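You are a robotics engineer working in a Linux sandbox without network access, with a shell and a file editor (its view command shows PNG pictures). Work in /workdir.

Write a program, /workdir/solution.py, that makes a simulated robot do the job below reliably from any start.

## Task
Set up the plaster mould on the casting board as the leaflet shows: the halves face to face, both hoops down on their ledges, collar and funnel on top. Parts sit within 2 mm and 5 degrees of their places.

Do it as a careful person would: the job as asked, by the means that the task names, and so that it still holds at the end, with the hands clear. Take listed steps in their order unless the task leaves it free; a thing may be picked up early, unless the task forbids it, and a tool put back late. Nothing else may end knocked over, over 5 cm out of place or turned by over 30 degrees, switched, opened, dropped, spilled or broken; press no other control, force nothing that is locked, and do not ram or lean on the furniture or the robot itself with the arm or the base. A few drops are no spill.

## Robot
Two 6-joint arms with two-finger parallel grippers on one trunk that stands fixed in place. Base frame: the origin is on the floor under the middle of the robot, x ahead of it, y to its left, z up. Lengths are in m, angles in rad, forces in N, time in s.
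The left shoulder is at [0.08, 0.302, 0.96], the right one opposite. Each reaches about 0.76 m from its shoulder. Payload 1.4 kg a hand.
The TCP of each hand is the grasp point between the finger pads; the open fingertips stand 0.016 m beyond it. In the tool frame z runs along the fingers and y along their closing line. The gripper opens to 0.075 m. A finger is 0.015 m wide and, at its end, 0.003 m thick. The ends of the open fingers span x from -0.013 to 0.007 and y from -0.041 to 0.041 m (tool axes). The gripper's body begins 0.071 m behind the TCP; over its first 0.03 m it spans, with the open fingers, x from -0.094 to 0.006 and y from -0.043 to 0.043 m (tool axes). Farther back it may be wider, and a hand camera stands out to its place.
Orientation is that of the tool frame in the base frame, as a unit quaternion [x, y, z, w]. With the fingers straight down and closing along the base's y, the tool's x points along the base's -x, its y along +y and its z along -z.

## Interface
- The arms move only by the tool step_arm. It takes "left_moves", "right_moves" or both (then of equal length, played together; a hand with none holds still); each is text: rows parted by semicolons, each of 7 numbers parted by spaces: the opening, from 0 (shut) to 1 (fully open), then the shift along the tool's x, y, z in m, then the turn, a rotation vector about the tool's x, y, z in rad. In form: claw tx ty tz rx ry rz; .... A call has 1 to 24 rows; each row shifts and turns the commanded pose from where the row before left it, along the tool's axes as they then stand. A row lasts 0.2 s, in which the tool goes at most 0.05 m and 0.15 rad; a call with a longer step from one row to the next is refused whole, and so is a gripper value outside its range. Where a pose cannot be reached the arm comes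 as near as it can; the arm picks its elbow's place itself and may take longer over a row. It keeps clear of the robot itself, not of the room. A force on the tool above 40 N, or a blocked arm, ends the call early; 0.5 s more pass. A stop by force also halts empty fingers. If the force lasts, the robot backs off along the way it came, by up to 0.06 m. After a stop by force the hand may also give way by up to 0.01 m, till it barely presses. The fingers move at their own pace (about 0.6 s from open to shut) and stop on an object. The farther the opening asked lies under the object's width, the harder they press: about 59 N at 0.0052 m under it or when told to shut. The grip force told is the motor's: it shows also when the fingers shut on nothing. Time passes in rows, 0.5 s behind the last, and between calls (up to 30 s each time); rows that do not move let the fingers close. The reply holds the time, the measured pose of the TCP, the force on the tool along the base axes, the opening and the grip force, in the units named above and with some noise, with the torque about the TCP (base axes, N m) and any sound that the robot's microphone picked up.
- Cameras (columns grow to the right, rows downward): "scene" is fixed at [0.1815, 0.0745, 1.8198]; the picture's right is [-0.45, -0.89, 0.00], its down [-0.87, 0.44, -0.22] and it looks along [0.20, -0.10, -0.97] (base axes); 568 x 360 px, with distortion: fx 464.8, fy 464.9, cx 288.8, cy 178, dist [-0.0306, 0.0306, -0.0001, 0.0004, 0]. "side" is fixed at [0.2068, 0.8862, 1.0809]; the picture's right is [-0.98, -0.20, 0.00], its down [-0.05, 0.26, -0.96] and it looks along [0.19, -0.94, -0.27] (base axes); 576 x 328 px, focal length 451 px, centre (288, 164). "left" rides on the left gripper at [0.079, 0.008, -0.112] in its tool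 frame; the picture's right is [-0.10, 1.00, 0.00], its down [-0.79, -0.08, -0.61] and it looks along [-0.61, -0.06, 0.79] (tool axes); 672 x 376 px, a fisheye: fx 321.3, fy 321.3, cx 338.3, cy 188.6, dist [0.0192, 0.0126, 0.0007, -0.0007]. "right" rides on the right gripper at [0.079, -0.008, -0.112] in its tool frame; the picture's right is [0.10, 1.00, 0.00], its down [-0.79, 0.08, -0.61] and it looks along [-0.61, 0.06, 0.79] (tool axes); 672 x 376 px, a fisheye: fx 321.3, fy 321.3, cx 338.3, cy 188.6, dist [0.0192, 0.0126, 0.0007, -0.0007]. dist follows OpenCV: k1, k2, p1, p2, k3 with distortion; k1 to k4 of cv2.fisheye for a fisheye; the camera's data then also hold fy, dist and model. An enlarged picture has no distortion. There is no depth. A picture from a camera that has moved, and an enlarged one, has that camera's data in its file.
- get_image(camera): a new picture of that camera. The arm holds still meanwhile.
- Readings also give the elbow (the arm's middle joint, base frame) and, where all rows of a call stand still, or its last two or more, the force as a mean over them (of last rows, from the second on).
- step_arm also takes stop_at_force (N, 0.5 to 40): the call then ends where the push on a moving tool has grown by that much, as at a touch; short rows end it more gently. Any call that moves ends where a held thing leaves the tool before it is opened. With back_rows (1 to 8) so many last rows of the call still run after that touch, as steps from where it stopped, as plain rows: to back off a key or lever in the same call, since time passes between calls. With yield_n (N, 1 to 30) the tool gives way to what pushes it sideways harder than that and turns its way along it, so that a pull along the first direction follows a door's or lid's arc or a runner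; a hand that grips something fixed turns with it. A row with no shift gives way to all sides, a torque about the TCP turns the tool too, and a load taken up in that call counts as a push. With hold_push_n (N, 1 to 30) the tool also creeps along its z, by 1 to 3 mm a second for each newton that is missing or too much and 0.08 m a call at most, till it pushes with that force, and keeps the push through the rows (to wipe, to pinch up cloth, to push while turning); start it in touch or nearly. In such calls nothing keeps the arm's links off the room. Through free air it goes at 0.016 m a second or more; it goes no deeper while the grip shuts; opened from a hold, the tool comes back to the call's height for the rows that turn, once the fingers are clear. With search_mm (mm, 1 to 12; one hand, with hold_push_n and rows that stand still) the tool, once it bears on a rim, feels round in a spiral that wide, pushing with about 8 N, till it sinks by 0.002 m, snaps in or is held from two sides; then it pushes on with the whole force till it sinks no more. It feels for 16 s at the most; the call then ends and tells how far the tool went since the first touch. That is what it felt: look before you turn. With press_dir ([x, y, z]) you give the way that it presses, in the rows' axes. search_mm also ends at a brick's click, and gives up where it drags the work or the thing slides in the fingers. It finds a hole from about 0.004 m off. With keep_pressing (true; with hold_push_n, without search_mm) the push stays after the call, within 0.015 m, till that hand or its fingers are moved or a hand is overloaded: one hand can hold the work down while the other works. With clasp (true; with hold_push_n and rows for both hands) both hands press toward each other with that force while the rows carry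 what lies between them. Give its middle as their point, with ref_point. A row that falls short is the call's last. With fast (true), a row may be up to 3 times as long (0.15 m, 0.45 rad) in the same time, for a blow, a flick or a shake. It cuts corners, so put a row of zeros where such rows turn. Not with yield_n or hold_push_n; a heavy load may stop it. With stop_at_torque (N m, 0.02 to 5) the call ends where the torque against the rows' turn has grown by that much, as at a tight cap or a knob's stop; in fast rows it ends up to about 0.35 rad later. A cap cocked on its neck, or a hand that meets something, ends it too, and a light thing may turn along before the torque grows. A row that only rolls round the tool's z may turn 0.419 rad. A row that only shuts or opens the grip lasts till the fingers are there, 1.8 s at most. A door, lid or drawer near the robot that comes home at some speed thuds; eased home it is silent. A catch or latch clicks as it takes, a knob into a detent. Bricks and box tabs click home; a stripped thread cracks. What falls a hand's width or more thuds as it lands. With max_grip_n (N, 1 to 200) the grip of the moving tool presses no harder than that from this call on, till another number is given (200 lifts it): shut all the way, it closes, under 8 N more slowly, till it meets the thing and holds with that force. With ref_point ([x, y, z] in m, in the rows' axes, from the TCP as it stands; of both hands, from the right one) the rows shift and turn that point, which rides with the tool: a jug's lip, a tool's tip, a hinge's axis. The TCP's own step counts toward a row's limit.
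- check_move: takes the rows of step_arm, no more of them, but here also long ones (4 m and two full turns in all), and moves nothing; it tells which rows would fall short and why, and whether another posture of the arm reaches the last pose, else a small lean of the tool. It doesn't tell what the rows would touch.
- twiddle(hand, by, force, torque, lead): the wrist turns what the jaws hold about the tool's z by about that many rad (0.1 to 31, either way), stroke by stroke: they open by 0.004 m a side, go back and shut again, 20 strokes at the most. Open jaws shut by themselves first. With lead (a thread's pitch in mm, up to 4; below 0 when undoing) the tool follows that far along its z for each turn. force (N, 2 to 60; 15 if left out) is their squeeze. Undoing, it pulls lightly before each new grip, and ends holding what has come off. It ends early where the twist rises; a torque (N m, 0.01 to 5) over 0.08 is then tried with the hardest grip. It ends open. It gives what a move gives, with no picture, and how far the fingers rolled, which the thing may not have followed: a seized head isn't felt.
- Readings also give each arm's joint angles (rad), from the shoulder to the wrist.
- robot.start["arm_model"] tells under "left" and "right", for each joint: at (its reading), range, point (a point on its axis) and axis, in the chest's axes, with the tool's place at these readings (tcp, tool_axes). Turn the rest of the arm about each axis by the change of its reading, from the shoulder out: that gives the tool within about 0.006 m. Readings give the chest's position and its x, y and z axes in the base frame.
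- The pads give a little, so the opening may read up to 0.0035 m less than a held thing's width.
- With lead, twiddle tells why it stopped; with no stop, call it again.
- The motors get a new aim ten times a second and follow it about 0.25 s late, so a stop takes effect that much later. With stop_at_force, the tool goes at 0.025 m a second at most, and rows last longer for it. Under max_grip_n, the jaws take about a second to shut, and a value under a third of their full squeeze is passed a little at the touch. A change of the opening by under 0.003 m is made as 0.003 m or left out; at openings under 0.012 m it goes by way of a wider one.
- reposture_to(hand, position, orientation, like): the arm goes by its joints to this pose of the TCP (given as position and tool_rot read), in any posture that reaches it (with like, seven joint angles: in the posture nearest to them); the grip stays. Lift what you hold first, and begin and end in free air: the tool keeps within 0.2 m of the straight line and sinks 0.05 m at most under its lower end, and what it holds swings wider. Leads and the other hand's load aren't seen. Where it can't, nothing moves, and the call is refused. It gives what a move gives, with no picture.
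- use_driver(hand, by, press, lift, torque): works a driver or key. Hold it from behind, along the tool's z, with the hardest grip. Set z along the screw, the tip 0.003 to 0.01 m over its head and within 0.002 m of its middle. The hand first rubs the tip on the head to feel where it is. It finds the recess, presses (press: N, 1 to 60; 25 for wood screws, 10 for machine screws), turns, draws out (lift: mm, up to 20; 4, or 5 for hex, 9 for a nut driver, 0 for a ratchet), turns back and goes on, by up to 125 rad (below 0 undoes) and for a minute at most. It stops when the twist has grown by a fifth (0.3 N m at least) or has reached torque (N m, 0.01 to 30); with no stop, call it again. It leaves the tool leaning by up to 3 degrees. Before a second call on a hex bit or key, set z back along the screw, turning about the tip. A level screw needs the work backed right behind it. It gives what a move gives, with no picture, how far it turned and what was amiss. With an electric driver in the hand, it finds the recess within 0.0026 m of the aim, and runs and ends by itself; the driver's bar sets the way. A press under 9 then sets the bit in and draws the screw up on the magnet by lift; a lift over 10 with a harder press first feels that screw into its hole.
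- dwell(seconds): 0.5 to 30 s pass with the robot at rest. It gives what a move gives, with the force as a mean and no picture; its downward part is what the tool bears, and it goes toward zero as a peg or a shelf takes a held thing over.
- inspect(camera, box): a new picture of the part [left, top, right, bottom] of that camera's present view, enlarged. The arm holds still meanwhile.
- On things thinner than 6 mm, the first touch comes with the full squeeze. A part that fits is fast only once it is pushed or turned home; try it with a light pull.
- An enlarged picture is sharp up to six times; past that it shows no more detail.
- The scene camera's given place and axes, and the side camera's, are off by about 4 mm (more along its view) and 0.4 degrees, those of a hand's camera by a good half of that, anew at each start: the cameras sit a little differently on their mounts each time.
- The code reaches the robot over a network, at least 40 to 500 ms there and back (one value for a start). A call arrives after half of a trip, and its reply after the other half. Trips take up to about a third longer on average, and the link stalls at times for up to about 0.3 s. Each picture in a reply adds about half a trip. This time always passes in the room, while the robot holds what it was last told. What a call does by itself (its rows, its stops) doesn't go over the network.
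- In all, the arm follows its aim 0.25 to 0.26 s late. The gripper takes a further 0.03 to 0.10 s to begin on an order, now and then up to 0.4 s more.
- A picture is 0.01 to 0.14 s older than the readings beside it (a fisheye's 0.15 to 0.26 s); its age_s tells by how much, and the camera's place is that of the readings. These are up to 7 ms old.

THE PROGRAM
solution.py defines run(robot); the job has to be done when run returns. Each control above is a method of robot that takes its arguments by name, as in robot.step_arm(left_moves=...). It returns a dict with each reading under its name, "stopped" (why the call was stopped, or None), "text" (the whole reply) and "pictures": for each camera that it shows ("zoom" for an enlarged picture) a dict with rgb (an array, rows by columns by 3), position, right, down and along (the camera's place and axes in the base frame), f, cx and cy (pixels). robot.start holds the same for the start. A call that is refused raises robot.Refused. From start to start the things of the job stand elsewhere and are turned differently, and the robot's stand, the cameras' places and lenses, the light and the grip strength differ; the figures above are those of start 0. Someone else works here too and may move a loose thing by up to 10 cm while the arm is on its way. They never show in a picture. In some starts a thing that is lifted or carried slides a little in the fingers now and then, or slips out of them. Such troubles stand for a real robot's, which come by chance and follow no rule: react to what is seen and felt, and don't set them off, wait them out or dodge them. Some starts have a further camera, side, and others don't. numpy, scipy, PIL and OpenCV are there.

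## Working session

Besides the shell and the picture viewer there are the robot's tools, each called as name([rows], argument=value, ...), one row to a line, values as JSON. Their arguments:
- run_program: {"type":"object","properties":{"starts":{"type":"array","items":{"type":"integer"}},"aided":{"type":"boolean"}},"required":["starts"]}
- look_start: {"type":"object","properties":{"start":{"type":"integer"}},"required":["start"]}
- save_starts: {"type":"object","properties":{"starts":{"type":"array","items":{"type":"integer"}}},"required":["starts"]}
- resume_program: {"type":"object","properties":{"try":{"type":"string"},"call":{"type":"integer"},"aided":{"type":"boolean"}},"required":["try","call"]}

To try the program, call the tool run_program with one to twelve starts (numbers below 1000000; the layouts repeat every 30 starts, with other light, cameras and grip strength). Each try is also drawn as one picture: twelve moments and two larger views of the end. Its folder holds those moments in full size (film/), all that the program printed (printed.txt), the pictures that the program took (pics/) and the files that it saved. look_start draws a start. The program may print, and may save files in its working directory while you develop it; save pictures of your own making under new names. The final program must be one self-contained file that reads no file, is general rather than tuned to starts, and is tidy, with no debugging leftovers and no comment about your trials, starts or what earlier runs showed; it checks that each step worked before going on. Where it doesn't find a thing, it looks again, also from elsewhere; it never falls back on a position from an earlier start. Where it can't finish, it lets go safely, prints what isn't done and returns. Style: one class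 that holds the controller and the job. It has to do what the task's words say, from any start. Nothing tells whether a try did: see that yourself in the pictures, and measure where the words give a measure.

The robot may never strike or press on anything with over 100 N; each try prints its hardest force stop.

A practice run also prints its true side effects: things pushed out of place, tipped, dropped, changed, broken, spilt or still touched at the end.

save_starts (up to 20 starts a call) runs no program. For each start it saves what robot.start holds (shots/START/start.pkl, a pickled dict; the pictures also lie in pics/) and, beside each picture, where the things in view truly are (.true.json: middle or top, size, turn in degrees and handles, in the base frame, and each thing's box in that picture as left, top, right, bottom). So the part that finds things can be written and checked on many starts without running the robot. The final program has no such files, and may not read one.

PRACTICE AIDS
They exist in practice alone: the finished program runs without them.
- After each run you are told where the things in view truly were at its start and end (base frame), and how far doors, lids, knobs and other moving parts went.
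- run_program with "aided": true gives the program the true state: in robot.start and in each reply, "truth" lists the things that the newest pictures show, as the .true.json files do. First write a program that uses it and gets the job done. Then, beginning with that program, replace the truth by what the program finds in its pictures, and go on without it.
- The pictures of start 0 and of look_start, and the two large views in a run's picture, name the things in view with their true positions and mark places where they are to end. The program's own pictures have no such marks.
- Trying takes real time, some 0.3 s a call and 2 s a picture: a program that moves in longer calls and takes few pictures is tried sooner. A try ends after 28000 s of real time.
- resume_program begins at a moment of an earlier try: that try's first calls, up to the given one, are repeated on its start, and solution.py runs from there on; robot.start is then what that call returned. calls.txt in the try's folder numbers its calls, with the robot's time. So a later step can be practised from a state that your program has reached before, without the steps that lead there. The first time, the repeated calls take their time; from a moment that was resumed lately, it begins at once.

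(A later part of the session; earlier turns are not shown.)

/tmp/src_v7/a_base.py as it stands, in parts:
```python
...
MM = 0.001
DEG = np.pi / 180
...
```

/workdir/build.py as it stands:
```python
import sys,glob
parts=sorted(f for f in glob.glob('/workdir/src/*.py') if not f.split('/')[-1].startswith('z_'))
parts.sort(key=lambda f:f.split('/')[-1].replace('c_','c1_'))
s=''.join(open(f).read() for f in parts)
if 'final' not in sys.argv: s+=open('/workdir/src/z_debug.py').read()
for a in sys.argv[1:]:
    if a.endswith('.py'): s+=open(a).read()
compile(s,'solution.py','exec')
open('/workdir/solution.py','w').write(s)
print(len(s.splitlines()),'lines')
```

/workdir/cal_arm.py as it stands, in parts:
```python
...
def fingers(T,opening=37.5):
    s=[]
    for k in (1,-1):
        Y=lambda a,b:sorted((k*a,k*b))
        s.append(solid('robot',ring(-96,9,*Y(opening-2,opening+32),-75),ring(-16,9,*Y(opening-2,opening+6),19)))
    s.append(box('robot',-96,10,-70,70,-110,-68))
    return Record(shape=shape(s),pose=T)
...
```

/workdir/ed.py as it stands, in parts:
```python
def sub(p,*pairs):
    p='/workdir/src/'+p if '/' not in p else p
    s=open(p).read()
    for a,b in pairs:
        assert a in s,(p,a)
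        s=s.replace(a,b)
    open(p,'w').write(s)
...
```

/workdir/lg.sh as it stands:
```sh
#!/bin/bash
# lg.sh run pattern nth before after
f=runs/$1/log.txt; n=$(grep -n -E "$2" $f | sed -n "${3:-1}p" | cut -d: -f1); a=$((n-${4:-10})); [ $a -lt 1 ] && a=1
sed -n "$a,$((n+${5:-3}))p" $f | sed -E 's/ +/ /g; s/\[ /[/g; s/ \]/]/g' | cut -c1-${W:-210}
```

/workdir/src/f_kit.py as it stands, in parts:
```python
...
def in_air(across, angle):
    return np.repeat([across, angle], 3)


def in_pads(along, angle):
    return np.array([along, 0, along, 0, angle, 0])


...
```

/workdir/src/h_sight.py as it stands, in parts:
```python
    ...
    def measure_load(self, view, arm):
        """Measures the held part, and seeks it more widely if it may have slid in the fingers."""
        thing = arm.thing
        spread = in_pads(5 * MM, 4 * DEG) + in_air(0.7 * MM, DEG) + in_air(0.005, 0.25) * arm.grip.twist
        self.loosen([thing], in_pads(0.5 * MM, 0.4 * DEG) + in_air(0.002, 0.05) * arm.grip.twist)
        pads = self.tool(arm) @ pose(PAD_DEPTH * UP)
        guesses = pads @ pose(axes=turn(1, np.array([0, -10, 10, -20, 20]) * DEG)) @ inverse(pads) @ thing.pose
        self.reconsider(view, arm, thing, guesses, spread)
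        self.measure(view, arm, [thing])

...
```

View /workdir/tmp.png

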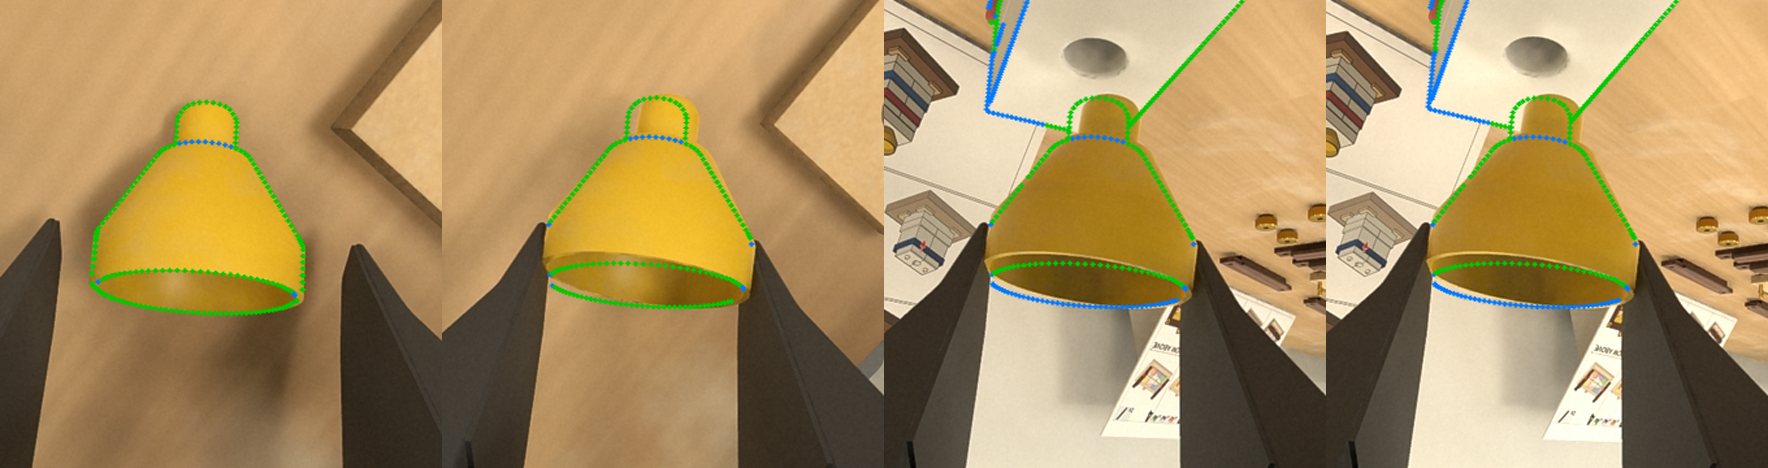

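```bash
cd /workdir; python3 - <<'E'
from ed import *
sub('h_sight.py',('''        """Measures the held part, and seeks it more widely if it may have slid in the fingers."""
        thing = arm.thing
        spread = in_pads(5 * MM, 4 * DEG) + in_air(0.7 * MM, DEG) + in_air(0.005, 0.25) * arm.grip.twist
''','''        """Measures the held part, and seeks it more widely if it may have slid or, like the funnel, sit askew."""
        thing = arm.thing
        spread = in_pads(5 * MM, 4 * DEG) + in_air(0.7 * MM, DEG) + in_air(0.005, 0.25) * arm.grip.twist
        spread += in_air(2 * MM, 2.5 * DEG) * (thing.kind == "funnel")
'''))
E
python3 build.py final >/dev/null; python3 replay.py 038_start104 78 79 80 | cut -c1-200; python3 replay.py 035_start105 72 73 76 | grep -o "funnel.*"
```

```text
78 tool [ 0.38  0.15  0.2   0.06 -0.09 -0.04] board:52/0.95 foot:17/0.83 half:23/0.88 funnel*:162/0.94 slid [ 1.05  3.29 -0.18 -3.22 -0.76  3.18]
79 tool [-0.17  0.14 -0.03 -0.    0.02  0.01] half:15/0.83 half:22/0.80 blue:22/0.62 red:71/0.84 collar:173/0.94 funnel*:155/0.97 slid [ 1.1   3.12  0.14 -2.85  0.03  3.26]
80 tool [-0.07 -0.17 -0.29 -0.04  0.05 -0.02] half:23/0.85 blue:22/0.62 red:71/0.86 collar:174/0.95 funnel*:156/0.97 slid [ 1.05  3.13  0.21 -2.73  0.    3.38]
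funnel*:161/0.91 slid [-1.27 -0.05 -1.43 -0.02 -7.51  0.55]
funnel*:136/0.83 slid [-3.29 -0.18  2.47  0.03 -5.09 -0.7 ]
funnel*:135/0.88 slid [-4.22 -0.25  3.15  0.33 -4.31 -0.33]
```

```bash
cd /workdir; rm -rf /tmp/src_v8; cp -r src /tmp/src_v8; python3 build.py; df -h /workdir | tail -1
```

```text
2087 lines
/dev/vda        252G  8.9G   73G  11% /
```

run_program(starts=[109,110,111,113,114,115,116,117,118,119,120,121])

```text
start 109: the program ran to its end; ended at 582 s after 355 calls; force stops 0; side effects: none; picture: runs/039_start109/film.png
truly, at the start (base frame, m): casting board middle [0.383, 0.034, 0.763], turned -180.0 degrees; plaster mould foot middle [0.302, 0.183, 0.763], turned 150.0 degrees; plaster mould half middle [0.642, -0.262, 0.793], turned 55.0 degrees; plaster mould half middle [0.553, -0.179, 0.793], turned -167.0 degrees; blue mould hoop middle [0.445, 0.233, 0.757], turned 168.0 degrees; red mould hoop middle [0.57, 0.176, 0.757], turned 61.0 degrees; plaster mould collar middle [0.43, -0.212, 0.76], turned -104.0 degrees; yellow funnel middle [0.322, -0.133, 0.781], turned -106.0 degrees; funnel holder middle [0.322, -0.133, 0.76], turned -106.0 degrees
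truly, at the end (base frame, m): casting board middle [0.383, 0.034, 0.763], turned -180.0 degrees; plaster mould foot middle [0.383, 0.034, 0.783], turned -180.0 degrees; plaster mould half middle [0.407, 0.034, 0.833], turned 0.0 degrees; plaster mould half middle [0.359, 0.033, 0.833], turned -179.0 degrees; blue mould hoop middle [0.383, 0.034, 0.815], turned -179.0 degrees; red mould hoop middle [0.383, 0.034, 0.849], turned 0.0 degrees; plaster mould collar middle [0.383, 0.034, 0.88], turned -179.0 degrees; yellow funnel middle [0.383, 0.034, 0.9], turned -179.0 degrees
Trouble: the right arm stopped short: stopped in row 8 (right hand): the held thing left the tool; the commanded pose is now the measured one.
Trouble: the half isn't where it was.
The mould is set up.

start 110: the program ran to its end; ended at 576 s after 381 calls; force stops 0; side effects: none; picture: runs/039_start110/film.png
truly, at the start (base frame, m): casting board middle [0.467, 0.125, 0.763], turned -93.0 degrees; plaster mould foot middle [0.324, 0.368, 0.763], turned 89.0 degrees; plaster mould half middle [0.404, -0.13, 0.793], turned -88.0 degrees; plaster mould half middle [0.435, -0.01, 0.793], turned -139.0 degrees; blue mould hoop middle [0.553, 0.311, 0.757], turned 45.0 degrees; red mould hoop middle [0.338, 0.187, 0.757], turned -118.0 degrees; plaster mould collar middle [0.559, -0.03, 0.76], turned -153.0 degrees; yellow funnel middle [0.299, -0.013, 0.781], turned -101.0 degrees; funnel holder middle [0.299, -0.013, 0.76], turned -101.0 degrees
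truly, at the end (base frame, m): casting board middle [0.466, 0.125, 0.763], turned -93.0 degrees; plaster mould foot middle [0.466, 0.125, 0.783], turned 87.0 degrees; plaster mould half middle [0.467, 0.149, 0.833], turned 87.0 degrees; plaster mould half middle [0.464, 0.101, 0.833], turned -93.0 degrees; blue mould hoop middle [0.466, 0.126, 0.815], turned -93.0 degrees; red mould hoop middle [0.466, 0.125, 0.849], turned 87.0 degrees; plaster mould collar middle [0.466, 0.125, 0.88], turned 87.0 degrees; yellow funnel middle [0.465, 0.125, 0.9], turned -24.0 degrees
Trouble: the foot isn't where it was.
Trouble: the board isn't where it was.
Trouble: the collar caught on its way down.
The mould is set up.

start 111: the program ran to its end; ended at 516 s after 304 calls; force stops 0; side effects: none; picture: runs/039_start111/film.png
truly, at the start (base frame, m): casting board middle [0.494, 0.065, 0.763], turned -80.0 degrees; plaster mould foot middle [0.339, 0.32, 0.763], turned 70.0 degrees; plaster mould half middle [0.533, -0.171, 0.793], turned -38.0 degrees; plaster mould half middle [0.353, 0.056, 0.793], turned -125.0 degrees; blue mould hoop middle [0.494, 0.366, 0.757], turned 99.0 degrees; red mould hoop middle [0.528, 0.247, 0.757], turned -81.0 degrees; plaster mould collar middle [0.447, -0.082, 0.76], turned 78.0 degrees; yellow funnel middle [0.357, -0.088, 0.781], turned -110.0 degrees; funnel holder middle [0.357, -0.088, 0.76], turned -110.0 degrees
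truly, at the end (base frame, m): casting board middle [0.494, 0.065, 0.763], turned -80.0 degrees; plaster mould foot middle [0.494, 0.065, 0.783], turned -80.0 degrees; plaster mould half middle [0.49, 0.089, 0.833], turned 100.0 degrees; plaster mould half middle [0.498, 0.042, 0.833], turned -80.0 degrees; blue mould hoop middle [0.494, 0.066, 0.815], turned 100.0 degrees; red mould hoop middle [0.494, 0.065, 0.849], turned -80.0 degrees; plaster mould collar middle [0.494, 0.065, 0.88], turned 100.0 degrees; yellow funnel middle [0.494, 0.065, 0.9], turned -79.0 degrees
The mould is set up.

start 113: the program ran to its end; ended at 558 s after 343 calls; force stops 0; side effects: none; picture: runs/039_start113/film.png
truly, at the start (base frame, m): casting board middle [0.425, -0.027, 0.763], turned -98.0 degrees; plaster mould foot middle [0.312, 0.147, 0.763], turned -109.0 degrees; plaster mould half middle [0.299, -0.004, 0.793], turned -159.0 degrees; plaster mould half middle [0.48, -0.206, 0.793], turned -156.0 degrees; blue mould hoop middle [0.412, 0.13, 0.757], turned -76.0 degrees; red mould hoop middle [0.513, 0.161, 0.757], turned -102.0 degrees; plaster mould collar middle [0.377, -0.262, 0.76], turned 82.0 degrees; yellow funnel middle [0.295, -0.161, 0.781], turned -89.0 degrees; funnel holder middle [0.295, -0.161, 0.76], turned -89.0 degrees; plaster mould leaflet middle [0.701, -0.056, 0.883], turned -92.0 degrees
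truly, at the end (base frame, m): casting board middle [0.425, -0.027, 0.763], turned -98.0 degrees; plaster mould foot middle [0.425, -0.027, 0.783], turned -98.0 degrees; plaster mould half middle [0.422, -0.051, 0.833], turned -97.0 degrees; plaster mould half middle [0.429, -0.003, 0.833], turned 83.0 degrees; blue mould hoop middle [0.426, -0.027, 0.815], turned -97.0 degrees; red mould hoop middle [0.425, -0.026, 0.849], turned -97.0 degrees; plaster mould collar middle [0.425, -0.027, 0.88], turned 83.0 degrees; yellow funnel middle [0.425, -0.027, 0.9], turned -169.0 degrees
Trouble: the blue caught on its way down.
The mould is set up.

start 114: the program ran to its end; ended at 505 s after 289 calls; force stops 0; side effects: none; picture: runs/039_start114/film.png
truly, at the start (base frame, m): casting board middle [0.474, -0.043, 0.763], turned -163.0 degrees; plaster mould foot middle [0.395, 0.112, 0.763], turned -117.0 degrees; plaster mould half middle [0.313, -0.049, 0.793], turned -140.0 degrees; plaster mould half middle [0.504, -0.269, 0.793], turned 77.0 degrees; blue mould hoop middle [0.298, 0.157, 0.757], turned -90.0 degrees; red mould hoop middle [0.43, 0.27, 0.757], turned 117.0 degrees; plaster mould collar middle [0.417, -0.275, 0.76], turned 105.0 degrees; yellow funnel middle [0.308, -0.198, 0.781], turned -112.0 degrees; funnel holder middle [0.308, -0.198, 0.76], turned -112.0 degrees
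truly, at the end (base frame, m): casting board middle [0.474, -0.043, 0.763], turned -163.0 degrees; plaster mould foot middle [0.474, -0.044, 0.783], turned -163.0 degrees; plaster mould half middle [0.45, -0.05, 0.833], turned -163.0 degrees; plaster mould half middle [0.496, -0.037, 0.833], turned 17.0 degrees; blue mould hoop middle [0.473, -0.043, 0.815], turned -163.0 degrees; red mould hoop middle [0.473, -0.044, 0.849], turned -164.0 degrees; plaster mould collar middle [0.474, -0.044, 0.88], turned -163.0 degrees; yellow funnel middle [0.474, -0.044, 0.9], turned -17.0 degrees
The mould is set up.

start 115: the program ran to its end; ended at 617 s after 384 calls; force stops 0; side effects: none; picture: runs/039_start115/film.png
truly, at the start (base frame, m): casting board middle [0.36, -0.059, 0.763], turned -138.0 degrees; plaster mould foot middle [0.544, 0.127, 0.763], turned 54.0 degrees; plaster mould half middle [0.559, -0.235, 0.793], turned -178.0 degrees; plaster mould half middle [0.455, -0.207, 0.793], turned 118.0 degrees; blue mould hoop middle [0.346, 0.134, 0.757], turned -113.0 degrees; red mould hoop middle [0.525, -0.029, 0.757], turned 12.0 degrees; plaster mould collar middle [0.317, -0.319, 0.76], turned -39.0 degrees; yellow funnel middle [0.365, -0.222, 0.781], turned -77.0 degrees; funnel holder middle [0.365, -0.222, 0.76], turned -77.0 degrees
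truly, at the end (base frame, m): casting board middle [0.36, -0.059, 0.763], turned -138.0 degrees; plaster mould foot middle [0.36, -0.059, 0.783], turned -138.0 degrees; plaster mould half middle [0.377, -0.043, 0.833], turned 42.0 degrees; plaster mould half middle [0.342, -0.075, 0.833], turned -138.0 degrees; blue mould hoop middle [0.359, -0.059, 0.815], turned -138.0 degrees; red mould hoop middle [0.359, -0.059, 0.849], turned 42.0 degrees; plaster mould collar middle [0.359, -0.059, 0.88], turned 42.0 degrees; yellow funnel middle [0.36, -0.059, 0.9], turned -138.0 degrees; funnel holder middle [0.365, -0.222, 0.76], turned -77.0 degrees
Trouble: the half isn't where it was.
The mould is set up.

start 116: the program ran to its end; ended at 711 s after 384 calls; force stops 0; side effects: none; picture: runs/039_start116/film.png
truly, at the start (base frame, m): casting board middle [0.534, 0.084, 0.763], turned 6.0 degrees; plaster mould foot middle [0.365, 0.23, 0.763], turned 23.0 degrees; plaster mould half middle [0.564, -0.076, 0.793], turned 99.0 degrees; plaster mould half middle [0.353, 0.043, 0.793], turned 69.0 degrees; blue mould hoop middle [0.566, 0.243, 0.757], turned -99.0 degrees; red mould hoop middle [0.587, 0.361, 0.757], turned 98.0 degrees; plaster mould collar middle [0.43, -0.177, 0.76], turned 179.0 degrees; yellow funnel middle [0.352, -0.049, 0.781], turned -77.0 degrees; funnel holder middle [0.352, -0.049, 0.76], turned -77.0 degrees
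truly, at the end (base frame, m): casting board middle [0.534, 0.084, 0.763], turned 6.0 degrees; plaster mould foot middle [0.534, 0.084, 0.783], turned 6.0 degrees; plaster mould half middle [0.558, 0.086, 0.833], turned 5.0 degrees; plaster mould half middle [0.51, 0.082, 0.833], turned -175.0 degrees; blue mould hoop middle [0.534, 0.084, 0.815], turned 6.0 degrees; red mould hoop middle [0.534, 0.084, 0.849], turned -175.0 degrees; plaster mould collar middle [0.534, 0.084, 0.88], turned -175.0 degrees; yellow funnel middle [0.534, 0.084, 0.9], turned -52.0 degrees
The mould is set up.

start 117: the program ran to its end; ended at 528 s after 360 calls; force stops 0; side effects: none; picture: runs/039_start117/film.png
truly, at the start (base frame, m): casting board middle [0.434, -0.004, 0.763], turned 5.0 degrees; plaster mould foot middle [0.322, 0.275, 0.763], turned -13.0 degrees; plaster mould half middle [0.4, -0.231, 0.793], turned -60.0 degrees; plaster mould half middle [0.577, -0.276, 0.793], turned 3.0 degrees; blue mould hoop middle [0.273, 0.154, 0.757], turned -83.0 degrees; red mould hoop middle [0.461, 0.178, 0.757], turned 71.0 degrees; plaster mould collar middle [0.266, 0.02, 0.76], turned 57.0 degrees; yellow funnel middle [0.252, -0.183, 0.781], turned -89.0 degrees; funnel holder middle [0.252, -0.183, 0.76], turned -89.0 degrees; plaster mould leaflet middle [0.694, 0.027, 0.883], turned -83.0 degrees
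truly, at the end (base frame, m): casting board middle [0.434, -0.004, 0.763], turned 5.0 degrees; plaster mould foot middle [0.434, -0.004, 0.783], turned 4.0 degrees; plaster mould half middle [0.457, -0.003, 0.833], turned 4.0 degrees; plaster mould half middle [0.41, -0.006, 0.833], turned -176.0 degrees; blue mould hoop middle [0.433, -0.005, 0.815], turned -176.0 degrees; red mould hoop middle [0.433, -0.005, 0.849], turned 4.0 degrees; plaster mould collar middle [0.434, -0.005, 0.88], turned -176.0 degrees; yellow funnel middle [0.433, -0.005, 0.9], turned -149.0 degrees; brass thumb nut middle [0.52, 0.517, 0.757], turned 90.0 degrees
The mould is set up.

start 118: the program ran to its end; ended at 511 s after 375 calls; force stops 0; side effects: none; picture: runs/039_start118/film.png
truly, at the start (base frame, m): casting board middle [0.521, -0.079, 0.763], turned -86.0 degrees; plaster mould foot middle [0.418, 0.087, 0.763], turned 97.0 degrees; plaster mould half middle [0.422, -0.323, 0.793], turned 53.0 degrees; plaster mould half middle [0.626, -0.24, 0.793], turned -3.0 degrees; blue mould hoop middle [0.548, 0.186, 0.757], turned 19.0 degrees; red mould hoop middle [0.592, 0.089, 0.757], turned -165.0 degrees; plaster mould collar middle [0.539, -0.269, 0.76], turned -88.0 degrees; yellow funnel middle [0.404, -0.192, 0.781], turned -82.0 degrees; funnel holder middle [0.404, -0.192, 0.76], turned -82.0 degrees; brass thumb nut middle [0.67, 0.467, 0.757], turned 90.0 degrees
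truly, at the end (base frame, m): casting board middle [0.521, -0.079, 0.763], turned -86.0 degrees; plaster mould foot middle [0.521, -0.079, 0.783], turned 94.0 degrees; plaster mould half middle [0.523, -0.103, 0.833], turned -86.0 degrees; plaster mould half middle [0.519, -0.055, 0.833], turned 94.0 degrees; blue mould hoop middle [0.521, -0.079, 0.815], turned -86.0 degrees; red mould hoop middle [0.521, -0.079, 0.849], turned 94.0 degrees; plaster mould collar middle [0.52, -0.079, 0.88], turned -86.0 degrees; yellow funnel middle [0.52, -0.079, 0.9], turned -163.0 degrees
Trouble: the half isn't where it was.
Trouble: the red caught on its way down.
The mould is set up.

start 119: the program ran to its end; ended at 546 s after 311 calls; force stops 0; side effects: none; picture: runs/039_start119/film.png
truly, at the start (base frame, m): casting board middle [0.389, 0.044, 0.763], turned -124.0 degrees; plaster mould foot middle [0.439, 0.336, 0.763], turned 113.0 degrees; plaster mould half middle [0.516, -0.11, 0.793], turned -91.0 degrees; plaster mould half middle [0.491, -0.208, 0.793], turned 97.0 degrees; blue mould hoop middle [0.466, 0.216, 0.757], turned -91.0 degrees; red mould hoop middle [0.552, 0.096, 0.757], turned -93.0 degrees; plaster mould collar middle [0.387, -0.207, 0.76], turned 145.0 degrees; yellow funnel middle [0.41, -0.11, 0.781], turned -106.0 degrees; funnel holder middle [0.41, -0.11, 0.76], turned -106.0 degrees
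truly, at the end (base frame, m): casting board middle [0.389, 0.044, 0.763], turned -124.0 degrees; plaster mould foot middle [0.389, 0.044, 0.783], turned 56.0 degrees; plaster mould half middle [0.403, 0.065, 0.833], turned 56.0 degrees; plaster mould half middle [0.376, 0.024, 0.833], turned -124.0 degrees; blue mould hoop middle [0.389, 0.045, 0.815], turned 56.0 degrees; red mould hoop middle [0.389, 0.045, 0.849], turned -124.0 degrees; plaster mould collar middle [0.389, 0.044, 0.88], turned -124.0 degrees; yellow funnel middle [0.388, 0.044, 0.9], turned -152.0 degrees
Trouble: the foot isn't where it was.
The mould is set up.

start 120: the program ran to its end; ended at 520 s after 337 calls; force stops 0; side effects: none; picture: runs/039_start120/film.png
truly, at the start (base frame, m): casting board middle [0.44, 0.13, 0.763], turned -90.0 degrees; plaster mould foot middle [0.302, 0.095, 0.763], turned -19.0 degrees; plaster mould half middle [0.555, 0.213, 0.793], turned 57.0 degrees; plaster mould half middle [0.556, -0.019, 0.793], turned -53.0 degrees; blue mould hoop middle [0.308, 0.292, 0.757], turned -67.0 degrees; red mould hoop middle [0.565, 0.351, 0.757], turned -82.0 degrees; plaster mould collar middle [0.427, -0.03, 0.76], turned 154.0 degrees; yellow funnel middle [0.299, -0.016, 0.781], turned -105.0 degrees; funnel holder middle [0.299, -0.016, 0.76], turned -105.0 degrees
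truly, at the end (base frame, m): casting board middle [0.44, 0.13, 0.763], turned -90.0 degrees; plaster mould foot middle [0.44, 0.13, 0.783], turned -90.0 degrees; plaster mould half middle [0.44, 0.106, 0.833], turned -90.0 degrees; plaster mould half middle [0.44, 0.154, 0.833], turned 90.0 degrees; blue mould hoop middle [0.44, 0.13, 0.815], turned -90.0 degrees; red mould hoop middle [0.44, 0.13, 0.849], turned -90.0 degrees; plaster mould collar middle [0.44, 0.13, 0.88], turned 90.0 degrees; yellow funnel middle [0.439, 0.13, 0.9], turned -52.0 degrees
Trouble: the fingers didn't close on the half.
The mould is set up.

start 121: the program ran to its end; ended at 629 s after 413 calls; force stops 0; side effects: none; picture: runs/039_start121/film.png
truly, at the start (base frame, m): casting board middle [0.475, 0.056, 0.763], turned -44.0 degrees; plaster mould foot middle [0.217, 0.155, 0.763], turned 121.0 degrees; plaster mould half middle [0.34, 0.026, 0.793], turned 122.0 degrees; plaster mould half middle [0.631, 0.071, 0.793], turned -151.0 degrees; blue mould hoop middle [0.354, 0.161, 0.757], turned -37.0 degrees; red mould hoop middle [0.45, 0.232, 0.757], turned 27.0 degrees; plaster mould collar middle [0.576, -0.155, 0.76], turned 70.0 degrees; yellow funnel middle [0.456, -0.08, 0.781], turned -37.0 degrees; funnel holder middle [0.456, -0.08, 0.76], turned -37.0 degrees; plaster mould leaflet middle [0.668, 0.285, 0.883], turned -42.0 degrees; brass thumb nut middle [0.179, 0.556, 0.757], turned 135.0 degrees
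truly, at the end (base frame, m): casting board middle [0.475, 0.056, 0.763], turned -44.0 degrees; plaster mould foot middle [0.476, 0.057, 0.783], turned -45.0 degrees; plaster mould half middle [0.458, 0.073, 0.833], turned 136.0 degrees; plaster mould half middle [0.492, 0.04, 0.833], turned -45.0 degrees; blue mould hoop middle [0.475, 0.057, 0.815], turned -45.0 degrees; red mould hoop middle [0.475, 0.057, 0.849], turned -45.0 degrees; plaster mould collar middle [0.475, 0.056, 0.88], turned 136.0 degrees; yellow funnel middle [0.474, 0.056, 0.9], turned -9.0 degrees; brass thumb nut middle [0.179, 0.556, 0.757], turned 135.0 degrees; brass thumb nut middle [0.221, 0.599, 0.757], turned 135.0 degrees; short frame rail middle [0.111, 0.667, 0.757], turned -135.0 degrees; short frame rail middle [0.066, 0.712, 0.757], turned 45.0 degrees; unfired bud vase middle [0.488, 0.686, 0.788], turned -45.0 degrees; long frame rail middle [0.151, 0.815, 0.757], turned 135.0 degrees
Trouble: the blue isn't where it was.
The mould is set up.
```

```bash
cd /workdir; ls runs/039_start120 | grep -v -E "^[os][0-9]"; W=200 ./lg.sh 039_start120 "didn't close" 1 9 8; grep -h -E "PLAN|SET DOWN" runs/039_start116/log.txt | cut -c1-130
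```

```text
calls.txt
film
film.png
lags.pkl
log.txt
pics
printed.txt
solution.py
[138.2] PLAN half right cost 19.2 lean 24 width 42 grip [-3.05 -19.25 73.31] spot (array([0.3, 0.1]), 45) 3.8s
[155.3] look#27 3.0s tool [-0.12 2.2 4.56 0.3 -0.73 -3.37] doubt 1.1 board:111/0.94 half:24/0.87 half:358/0.97 red:127/0.95
[158.5] look#28 1.8s tool [-0.25 0.21 -0.27 -0. -0.01 0.11] doubt 1.0 board:99/0.92 half:15/0.83 half:378/0.97 red:138/0.96
[158.5] settle 1.0 -> 1.0 in 0 [-0.95 -0.21 -0.67 0.23 0.15 0.08]
[161.7] look#29 2.0s tool [-0.35 0.05 -0.1 -0.01 -0. 0.01] doubt 0.9 board:91/0.89 half:371/0.96 red:124/0.97
[161.7] settle 0.9 -> 0.9 in 0 [0.26 0.17 -2. 0.23 0.02 0.06]
[167.4] lower 24->0 (0.4 -0.2 3.2) (-0.7 -0.8 -0.4) (-0.4 -0.3 -2.8) (-0.5 -0.1 -1.3) [0.02 -0.07 0.03] j3 0.91
[168.5] look#30 1.6s tool [0.29 -0.23 -0.4 -0.04 0.03 -0.06] doubt 0.9 board:81/0.92 half:371/0.96 red:89/0.96 collar:40/0.86
[168.5] settle 0.9 -> 0.9 in 0 [-0.82 0.21 -0.88 0.06 -0.1 0.06]
[171.6] TROUBLE the fingers didn't close on the half 
[171.6] ^^^ widths [0.0679, 0.0445] tool [[0.225, 0.51, 1.071], [0.536, -0.034, 0.817]]
[183.8] adopt board [0.438, 0.127] 90 tilt 0 rest [0. 0. 1.]
[183.8] adopt collar [0.425, -0.033] 154 tilt 0 rest [0. 0. 1.]
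[183.8] adopt funnel [0.298, -0.018] 7 tilt 0 rest [0. 0. 1.]
[183.8] adopt half [0.553, -0.022] -53 tilt 0 rest [0. 0. 1.]
[183.8] adopt blue [0.307, 0.288] 113 tilt 0 rest [0. 0. 1.]
[183.8] adopt red [0.563, 0.347] 98 tilt 0 rest [0. 0. 1.]
[183.8] SURVEY 37 easel (array([0.66, 0.12]), -101) clutter []
[   8.4] PLAN foot left cost 1.4 lean 18 width 58 grip [-2.47  0.   21.61] spot None 3.2s
[ 104.5] PLAN half left cost 4.2 lean 18 width 46 grip [-0.53 -0.   73.61] spot None 6.3s
[ 188.3] PLAN half right cost 21.6 lean 24 width 42 grip [-3.05 19.25 73.31] spot (array([0.4 , 0.03]), 60) 6.0s
[ 233.6]  SET DOWN half [0.4, 0.025] 60
[ 257.7] PLAN half left cost 3.9 lean 24 width 46 grip [-6.25  0.   73.31] spot None 0.4s
[ 349.3] PLAN blue left cost 2.1 lean 18 width 59 grip [ 2.47 -0.   20.61] spot None 0.8s
[ 435.3] PLAN red left cost 16.9 lean 18 width 3 grip [-44.08   2.47  22.11] spot (array([0.55, 0.35]), 30) 4.1s
[ 468.9]  SET DOWN red [0.5, 0.35] 120
[ 492.8] PLAN red left cost 1.5 lean 24 width 53 grip [ 3.25 -0.   22.31] spot None 0.4s
[ 572.3] PLAN collar left cost 4.2 lean 42 width 46 grip [-15.35   0.    22.95] spot None 0.6s
[ 631.7] PLAN funnel left cost 1.3 lean 24 width 52 grip [-1.63  2.82 49.31] spot None 2.4s
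```

run_program(starts=[122,123,124,125,126,127,128,129,130,131,132,133])

```text
start 122: the program ran to its end; ended at 588 s after 371 calls; force stops 0; side effects: none; picture: runs/040_start122/film.png
truly, at the start (base frame, m): casting board middle [0.487, 0.174, 0.763], turned -89.0 degrees; plaster mould foot middle [0.356, 0.103, 0.763], turned -129.0 degrees; plaster mould half middle [0.546, 0.025, 0.793], turned -33.0 degrees; plaster mould half middle [0.516, -0.09, 0.793], turned -62.0 degrees; blue mould hoop middle [0.531, 0.403, 0.757], turned 11.0 degrees; red mould hoop middle [0.605, 0.184, 0.757], turned -92.0 degrees; plaster mould collar middle [0.389, -0.118, 0.76], turned -74.0 degrees; yellow funnel middle [0.363, -0.016, 0.781], turned -96.0 degrees; funnel holder middle [0.363, -0.016, 0.76], turned -96.0 degrees
truly, at the end (base frame, m): casting board middle [0.487, 0.174, 0.763], turned -89.0 degrees; plaster mould foot middle [0.487, 0.173, 0.783], turned -89.0 degrees; plaster mould half middle [0.488, 0.15, 0.833], turned -89.0 degrees; plaster mould half middle [0.486, 0.198, 0.833], turned 91.0 degrees; blue mould hoop middle [0.487, 0.174, 0.815], turned -89.0 degrees; red mould hoop middle [0.487, 0.174, 0.849], turned -89.0 degrees; plaster mould collar middle [0.487, 0.173, 0.88], turned -89.0 degrees; yellow funnel middle [0.487, 0.174, 0.9], turned -57.0 degrees
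Trouble: the left arm stopped short: stopped in row 6 (left hand): the held thing left the tool; the commanded pose is now the measured one.
The mould is set up.

start 123: the program ran to its end; ended at 467 s after 336 calls; force stops 0; side effects: none; picture: runs/040_start123/film.png
truly, at the start (base frame, m): casting board middle [0.482, -0.064, 0.763], turned 15.0 degrees; plaster mould foot middle [0.351, 0.171, 0.763], turned 41.0 degrees; plaster mould half middle [0.547, -0.2, 0.793], turned 84.0 degrees; plaster mould half middle [0.626, -0.259, 0.793], turned 19.0 degrees; blue mould hoop middle [0.483, 0.135, 0.757], turned -67.0 degrees; red mould hoop middle [0.605, 0.105, 0.757], turned -157.0 degrees; plaster mould collar middle [0.454, -0.209, 0.76], turned -122.0 degrees; yellow funnel middle [0.349, -0.228, 0.781], turned -99.0 degrees; funnel holder middle [0.349, -0.228, 0.76], turned -99.0 degrees; brass thumb nut middle [0.62, 0.467, 0.757], turned 90.0 degrees
truly, at the end (base frame, m): casting board middle [0.482, -0.064, 0.763], turned 15.0 degrees; plaster mould foot middle [0.483, -0.064, 0.783], turned 15.0 degrees; plaster mould half middle [0.506, -0.057, 0.833], turned 15.0 degrees; plaster mould half middle [0.459, -0.07, 0.833], turned -165.0 degrees; blue mould hoop middle [0.482, -0.064, 0.815], turned 14.0 degrees; red mould hoop middle [0.482, -0.064, 0.849], turned -165.0 degrees; plaster mould collar middle [0.482, -0.064, 0.88], turned -165.0 degrees; yellow funnel middle [0.482, -0.064, 0.9], turned -173.0 degrees; funnel holder middle [0.348, -0.228, 0.76], turned -99.0 degrees
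The mould is set up.

start 124: the program ran to its end; ended at 595 s after 440 calls; force stops 0; side effects: none; picture: runs/040_start124/film.png
truly, at the start (base frame, m): casting board middle [0.548, 0.007, 0.763], turned -167.0 degrees; plaster mould foot middle [0.362, 0.182, 0.763], turned -137.0 degrees; plaster mould half middle [0.456, -0.137, 0.793], turned 171.0 degrees; plaster mould half middle [0.588, -0.163, 0.793], turned -37.0 degrees; blue mould hoop middle [0.526, 0.161, 0.757], turned -91.0 degrees; red mould hoop middle [0.587, 0.357, 0.757], turned -169.0 degrees; plaster mould collar middle [0.35, 0.077, 0.76], turned 7.0 degrees; yellow funnel middle [0.398, -0.012, 0.781], turned -104.0 degrees; funnel holder middle [0.398, -0.012, 0.76], turned -104.0 degrees
truly, at the end (base frame, m): casting board middle [0.548, 0.007, 0.763], turned -167.0 degrees; plaster mould foot middle [0.548, 0.007, 0.783], turned -167.0 degrees; plaster mould half middle [0.525, 0.002, 0.833], turned -167.0 degrees; plaster mould half middle [0.572, 0.012, 0.833], turned 13.0 degrees; blue mould hoop middle [0.548, 0.007, 0.815], turned -167.0 degrees; red mould hoop middle [0.548, 0.007, 0.849], turned -167.0 degrees; plaster mould collar middle [0.549, 0.007, 0.88], turned 13.0 degrees; yellow funnel middle [0.549, 0.007, 0.9], turned -132.0 degrees
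Trouble: the foot caught on its way down.
Trouble: the blue isn't where it was.
Trouble: the blue caught on its way down.
The mould is set up.

start 125: the program ran to its end; ended at 618 s after 407 calls; force stops 0; side effects: none; picture: runs/040_start125/film.png
truly, at the start (base frame, m): casting board middle [0.589, -0.026, 0.763], turned 31.0 degrees; plaster mould foot middle [0.414, 0.038, 0.763], turned -36.0 degrees; plaster mould half middle [0.388, -0.221, 0.793], turned 56.0 degrees; plaster mould half middle [0.687, -0.174, 0.793], turned -93.0 degrees; blue mould hoop middle [0.52, 0.24, 0.757], turned 87.0 degrees; red mould hoop middle [0.635, 0.14, 0.757], turned 117.0 degrees; plaster mould collar middle [0.488, -0.214, 0.76], turned -131.0 degrees; yellow funnel middle [0.442, -0.069, 0.781], turned -79.0 degrees; funnel holder middle [0.442, -0.069, 0.76], turned -79.0 degrees
truly, at the end (base frame, m): casting board middle [0.589, -0.026, 0.763], turned 31.0 degrees; plaster mould foot middle [0.589, -0.025, 0.783], turned 31.0 degrees; plaster mould half middle [0.61, -0.013, 0.833], turned 31.0 degrees; plaster mould half middle [0.569, -0.037, 0.833], turned -149.0 degrees; blue mould hoop middle [0.589, -0.025, 0.815], turned 31.0 degrees; red mould hoop middle [0.59, -0.026, 0.849], turned -149.0 degrees; plaster mould collar middle [0.59, -0.026, 0.88], turned -149.0 degrees; yellow funnel middle [0.589, -0.026, 0.9], turned -15.0 degrees
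Trouble: the blue isn't where it was.
The mould is set up.

start 126: the program ran to its end; ended at 516 s after 361 calls; force stops 0; side effects: none; picture: runs/040_start126/film.png
truly, at the start (base frame, m): casting board middle [0.486, 0.052, 0.763], turned -89.0 degrees; plaster mould foot middle [0.641, 0.11, 0.763], turned -93.0 degrees; plaster mould half middle [0.349, 0.044, 0.793], turned -101.0 degrees; plaster mould half middle [0.588, -0.075, 0.793], turned 99.0 degrees; blue mould hoop middle [0.377, 0.201, 0.757], turned -89.0 degrees; red mould hoop middle [0.564, 0.345, 0.757], turned 5.0 degrees; plaster mould collar middle [0.489, -0.155, 0.76], turned 104.0 degrees; yellow funnel middle [0.355, -0.06, 0.781], turned -71.0 degrees; funnel holder middle [0.355, -0.06, 0.76], turned -71.0 degrees
truly, at the end (base frame, m): casting board middle [0.486, 0.052, 0.763], turned -89.0 degrees; plaster mould foot middle [0.486, 0.052, 0.783], turned -90.0 degrees; plaster mould half middle [0.486, 0.028, 0.833], turned -90.0 degrees; plaster mould half middle [0.486, 0.076, 0.833], turned 90.0 degrees; blue mould hoop middle [0.486, 0.053, 0.815], turned -90.0 degrees; red mould hoop middle [0.486, 0.052, 0.849], turned -90.0 degrees; plaster mould collar middle [0.486, 0.052, 0.88], turned 90.0 degrees; yellow funnel middle [0.485, 0.052, 0.9], turned -49.0 degrees
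The mould is set up.

start 127: the program ran to its end; ended at 584 s after 416 calls; force stops 0; side effects: none; picture: runs/040_start127/film.png
truly, at the start (base frame, m): casting board middle [0.463, 0.023, 0.763], turned 17.0 degrees; plaster mould foot middle [0.523, 0.316, 0.763], turned 4.0 degrees; plaster mould half middle [0.66, -0.099, 0.793], turned 113.0 degrees; plaster mould half middle [0.396, -0.192, 0.793], turned 130.0 degrees; blue mould hoop middle [0.445, 0.176, 0.757], turned 128.0 degrees; red mould hoop middle [0.562, 0.176, 0.757], turned 113.0 degrees; plaster mould collar middle [0.54, -0.163, 0.76], turned 123.0 degrees; yellow funnel middle [0.433, -0.108, 0.781], turned -86.0 degrees; funnel holder middle [0.433, -0.108, 0.76], turned -86.0 degrees
truly, at the end (base frame, m): casting board middle [0.463, 0.023, 0.763], turned 17.0 degrees; plaster mould foot middle [0.463, 0.023, 0.783], turned 17.0 degrees; plaster mould half middle [0.486, 0.031, 0.833], turned 17.0 degrees; plaster mould half middle [0.44, 0.016, 0.833], turned -163.0 degrees; blue mould hoop middle [0.463, 0.023, 0.815], turned -162.0 degrees; red mould hoop middle [0.462, 0.023, 0.849], turned -163.0 degrees; plaster mould collar middle [0.463, 0.023, 0.88], turned -163.0 degrees; yellow funnel middle [0.463, 0.024, 0.9], turned -40.0 degrees
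Trouble: the left arm stopped short: stopped in row 8 (left hand): the held thing left the tool; the commanded pose is now the measured one.
Trouble: the half caught on its way down.
The mould is set up.

start 128: the program ran to its end; ended at 447 s after 211 calls; force stops 0; side effects: none; picture: runs/040_start128/film.png
truly, at the start (base frame, m): casting board middle [0.498, 0.066, 0.763], turned -86.0 degrees; plaster mould foot middle [0.38, 0.277, 0.763], turned -72.0 degrees; plaster mould half middle [0.61, 0.074, 0.793], turned 8.0 degrees; plaster mould half middle [0.535, -0.143, 0.793], turned -158.0 degrees; blue mould hoop middle [0.486, 0.334, 0.757], turned 106.0 degrees; red mould hoop middle [0.6, 0.259, 0.757], turned -90.0 degrees; plaster mould collar middle [0.397, -0.146, 0.76], turned 178.0 degrees; yellow funnel middle [0.375, 0.075, 0.781], turned -56.0 degrees; funnel holder middle [0.375, 0.075, 0.76], turned -56.0 degrees
truly, at the end (base frame, m): casting board middle [0.498, 0.066, 0.763], turned -86.0 degrees; plaster mould foot middle [0.499, 0.065, 0.783], turned -86.0 degrees; plaster mould half middle [0.61, 0.074, 0.793], turned 8.0 degrees; plaster mould half middle [0.5, 0.041, 0.833], turned -86.0 degrees; blue mould hoop middle [0.486, 0.334, 0.757], turned 106.0 degrees; red mould hoop middle [0.6, 0.259, 0.757], turned -90.0 degrees; plaster mould collar middle [0.397, -0.146, 0.76], turned 178.0 degrees; yellow funnel middle [0.375, 0.075, 0.781], turned -56.0 degrees
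Trouble: no arm can bring the half to its seat.
Trouble: no arm can bring the half to its seat.
Trouble: no arm can bring the half to its seat.
Trouble: no arm can bring the half to its seat.
Trouble: no arm can bring the half to its seat.
Trouble: no arm can bring the half to its seat.
Trouble: no arm can bring the half to its seat.
Trouble: no arm can bring the half to its seat.
Trouble: no arm can bring the half to its seat.
Trouble: no arm can bring the half to its seat.
Trouble: no arm can bring the half to its seat.
Trouble: no arm can bring the half to its seat.
Trouble: no arm can bring the half to its seat.
Trouble: no arm can bring the half to its seat.
Trouble: no arm can bring the half to its seat.
Trouble: no arm can bring the half to its seat.
Trouble: no arm can bring the half to its seat.
Trouble: no arm can bring the half to its seat.
Trouble: no arm can bring the half to its seat.
Trouble: no arm can bring the half to its seat.
Trouble: no arm can bring the half to its seat.
Trouble: no arm can bring the half to its seat.
Trouble: no arm can bring the half to its seat.
Trouble: no arm can bring the half to its seat.
Trouble: no arm can bring the half to its seat.
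Not set up: half, blue, red, collar, funnel.

start 129: the program ran to its end; ended at 504 s after 312 calls; force stops 0; side effects: none; picture: runs/040_start129/film.png
truly, at the start (base frame, m): casting board middle [0.396, 0.02, 0.763], turned -1.0 degrees; plaster mould foot middle [0.383, 0.23, 0.763], turned 103.0 degrees; plaster mould half middle [0.548, -0.076, 0.793], turned 117.0 degrees; plaster mould half middle [0.477, -0.211, 0.793], turned 109.0 degrees; blue mould hoop middle [0.525, 0.178, 0.757], turned -54.0 degrees; red mould hoop middle [0.565, 0.326, 0.757], turned 44.0 degrees; plaster mould collar middle [0.365, -0.197, 0.76], turned 17.0 degrees; yellow funnel middle [0.366, -0.1, 0.781], turned -114.0 degrees; funnel holder middle [0.366, -0.1, 0.76], turned -114.0 degrees; brass thumb nut middle [0.62, 0.567, 0.757], turned 90.0 degrees
truly, at the end (base frame, m): casting board middle [0.396, 0.02, 0.763], turned -1.0 degrees; plaster mould foot middle [0.395, 0.02, 0.783], turned 179.0 degrees; plaster mould half middle [0.371, 0.02, 0.833], turned 179.0 degrees; plaster mould half middle [0.419, 0.019, 0.833], turned -1.0 degrees; blue mould hoop middle [0.395, 0.02, 0.815], turned -1.0 degrees; red mould hoop middle [0.394, 0.02, 0.849], turned -1.0 degrees; plaster mould collar middle [0.395, 0.019, 0.88], turned -1.0 degrees; yellow funnel middle [0.395, 0.019, 0.9], turned -178.0 degrees
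The mould is set up.

start 130: the program ran to its end; ended at 523 s after 341 calls; force stops 0; side effects: none; picture: runs/040_start130/film.png
truly, at the start (base frame, m): casting board middle [0.478, 0.031, 0.763], turned -123.0 degrees; plaster mould foot middle [0.317, 0.213, 0.763], turned -147.0 degrees; plaster mould half middle [0.509, -0.159, 0.793], turned -129.0 degrees; plaster mould half middle [0.31, -0.016, 0.793], turned -32.0 degrees; blue mould hoop middle [0.424, 0.21, 0.757], turned -91.0 degrees; red mould hoop middle [0.527, 0.193, 0.757], turned 75.0 degrees; plaster mould collar middle [0.399, -0.199, 0.76], turned 176.0 degrees; yellow funnel middle [0.298, -0.12, 0.781], turned -102.0 degrees; funnel holder middle [0.298, -0.12, 0.76], turned -102.0 degrees; plaster mould leaflet middle [0.725, -0.023, 0.883], turned -90.0 degrees
truly, at the end (base frame, m): casting board middle [0.478, 0.031, 0.763], turned -123.0 degrees; plaster mould foot middle [0.479, 0.031, 0.783], turned -123.0 degrees; plaster mould half middle [0.465, 0.01, 0.833], turned -123.0 degrees; plaster mould half middle [0.492, 0.05, 0.833], turned 57.0 degrees; blue mould hoop middle [0.479, 0.03, 0.815], turned -123.0 degrees; red mould hoop middle [0.478, 0.03, 0.849], turned 57.0 degrees; plaster mould collar middle [0.478, 0.03, 0.88], turned -123.0 degrees; yellow funnel middle [0.478, 0.031, 0.9], turned -73.0 degrees
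Trouble: the foot isn't where it was.
The mould is set up.

start 131: the program ran to its end; ended at 484 s after 334 calls; force stops 0; side effects: none; picture: runs/040_start131/film.png
truly, at the start (base frame, m): casting board middle [0.427, -0.021, 0.763], turned -89.0 degrees; plaster mould foot middle [0.298, 0.027, 0.763], turned -7.0 degrees; plaster mould half middle [0.542, -0.046, 0.793], turned -1.0 degrees; plaster mould half middle [0.429, -0.2, 0.793], turned -51.0 degrees; blue mould hoop middle [0.394, 0.139, 0.757], turned 146.0 degrees; red mould hoop middle [0.519, 0.123, 0.757], turned -135.0 degrees; plaster mould collar middle [0.313, -0.254, 0.76], turned -24.0 degrees; yellow funnel middle [0.331, -0.162, 0.781], turned -104.0 degrees; funnel holder middle [0.331, -0.162, 0.76], turned -104.0 degrees; plaster mould leaflet middle [0.693, -0.096, 0.883], turned -89.0 degrees
truly, at the end (base frame, m): casting board middle [0.427, -0.021, 0.763], turned -89.0 degrees; plaster mould foot middle [0.427, -0.021, 0.783], turned 91.0 degrees; plaster mould half middle [0.427, -0.045, 0.833], turned -89.0 degrees; plaster mould half middle [0.426, 0.003, 0.833], turned 91.0 degrees; blue mould hoop middle [0.427, -0.021, 0.815], turned 91.0 degrees; red mould hoop middle [0.427, -0.021, 0.849], turned 90.0 degrees; plaster mould collar middle [0.426, -0.021, 0.88], turned 91.0 degrees; yellow funnel middle [0.426, -0.021, 0.9], turned -23.0 degrees
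The mould is set up.

start 132: the program ran to its end; ended at 655 s after 396 calls; force stops 0; side effects: none; picture: runs/040_start132/film.png
truly, at the start (base frame, m): casting board middle [0.497, 0.104, 0.763], turned -68.0 degrees; plaster mould foot middle [0.427, 0.275, 0.763], turned 85.0 degrees; plaster mould half middle [0.45, -0.154, 0.793], turned -161.0 degrees; plaster mould half middle [0.616, -0.167, 0.793], turned -153.0 degrees; blue mould hoop middle [0.357, 0.123, 0.757], turned -99.0 degrees; red mould hoop middle [0.539, 0.322, 0.757], turned -129.0 degrees; plaster mould collar middle [0.47, -0.056, 0.76], turned -162.0 degrees; yellow funnel middle [0.363, -0.053, 0.781], turned -102.0 degrees; funnel holder middle [0.363, -0.053, 0.76], turned -102.0 degrees
truly, at the end (base frame, m): casting board middle [0.497, 0.104, 0.763], turned -68.0 degrees; plaster mould foot middle [0.497, 0.104, 0.783], turned 113.0 degrees; plaster mould half middle [0.506, 0.081, 0.833], turned -68.0 degrees; plaster mould half middle [0.488, 0.126, 0.833], turned 112.0 degrees; blue mould hoop middle [0.497, 0.104, 0.815], turned -68.0 degrees; red mould hoop middle [0.496, 0.104, 0.849], turned 112.0 degrees; plaster mould collar middle [0.497, 0.104, 0.88], turned 112.0 degrees; yellow funnel middle [0.497, 0.104, 0.9], turned -68.0 degrees
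Trouble: the right arm stopped short: stopped in row 8 (right hand): the held thing left the tool; the commanded pose is now the measured one.
Trouble: the blue caught on its way down.
The mould is set up.

start 133: the program ran to its end; ended at 710 s after 425 calls; force stops 0; side effects: none; picture: runs/040_start133/film.png
truly, at the start (base frame, m): casting board middle [0.563, 0.16, 0.763], turned 91.0 degrees; plaster mould foot middle [0.381, 0.31, 0.763], turned 77.0 degrees; plaster mould half middle [0.52, -0.068, 0.793], turned -150.0 degrees; plaster mould half middle [0.624, -0.059, 0.793], turned -91.0 degrees; blue mould hoop middle [0.483, 0.32, 0.757], turned -93.0 degrees; red mould hoop middle [0.615, 0.308, 0.757], turned -79.0 degrees; plaster mould collar middle [0.417, 0.177, 0.76], turned -167.0 degrees; yellow funnel middle [0.404, 0.013, 0.781], turned -68.0 degrees; funnel holder middle [0.404, 0.013, 0.76], turned -68.0 degrees
truly, at the end (base frame, m): casting board middle [0.563, 0.16, 0.763], turned 91.0 degrees; plaster mould foot middle [0.563, 0.16, 0.783], turned 91.0 degrees; plaster mould half middle [0.563, 0.136, 0.833], turned -89.0 degrees; plaster mould half middle [0.563, 0.184, 0.833], turned 91.0 degrees; blue mould hoop middle [0.563, 0.161, 0.815], turned 91.0 degrees; red mould hoop middle [0.563, 0.161, 0.849], turned -89.0 degrees; plaster mould collar middle [0.563, 0.16, 0.88], turned 91.0 degrees; yellow funnel middle [0.563, 0.161, 0.9], turned -42.0 degrees
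Trouble: the red caught on its way down.
Trouble: the red caught on its way down.
The mould is set up.
```

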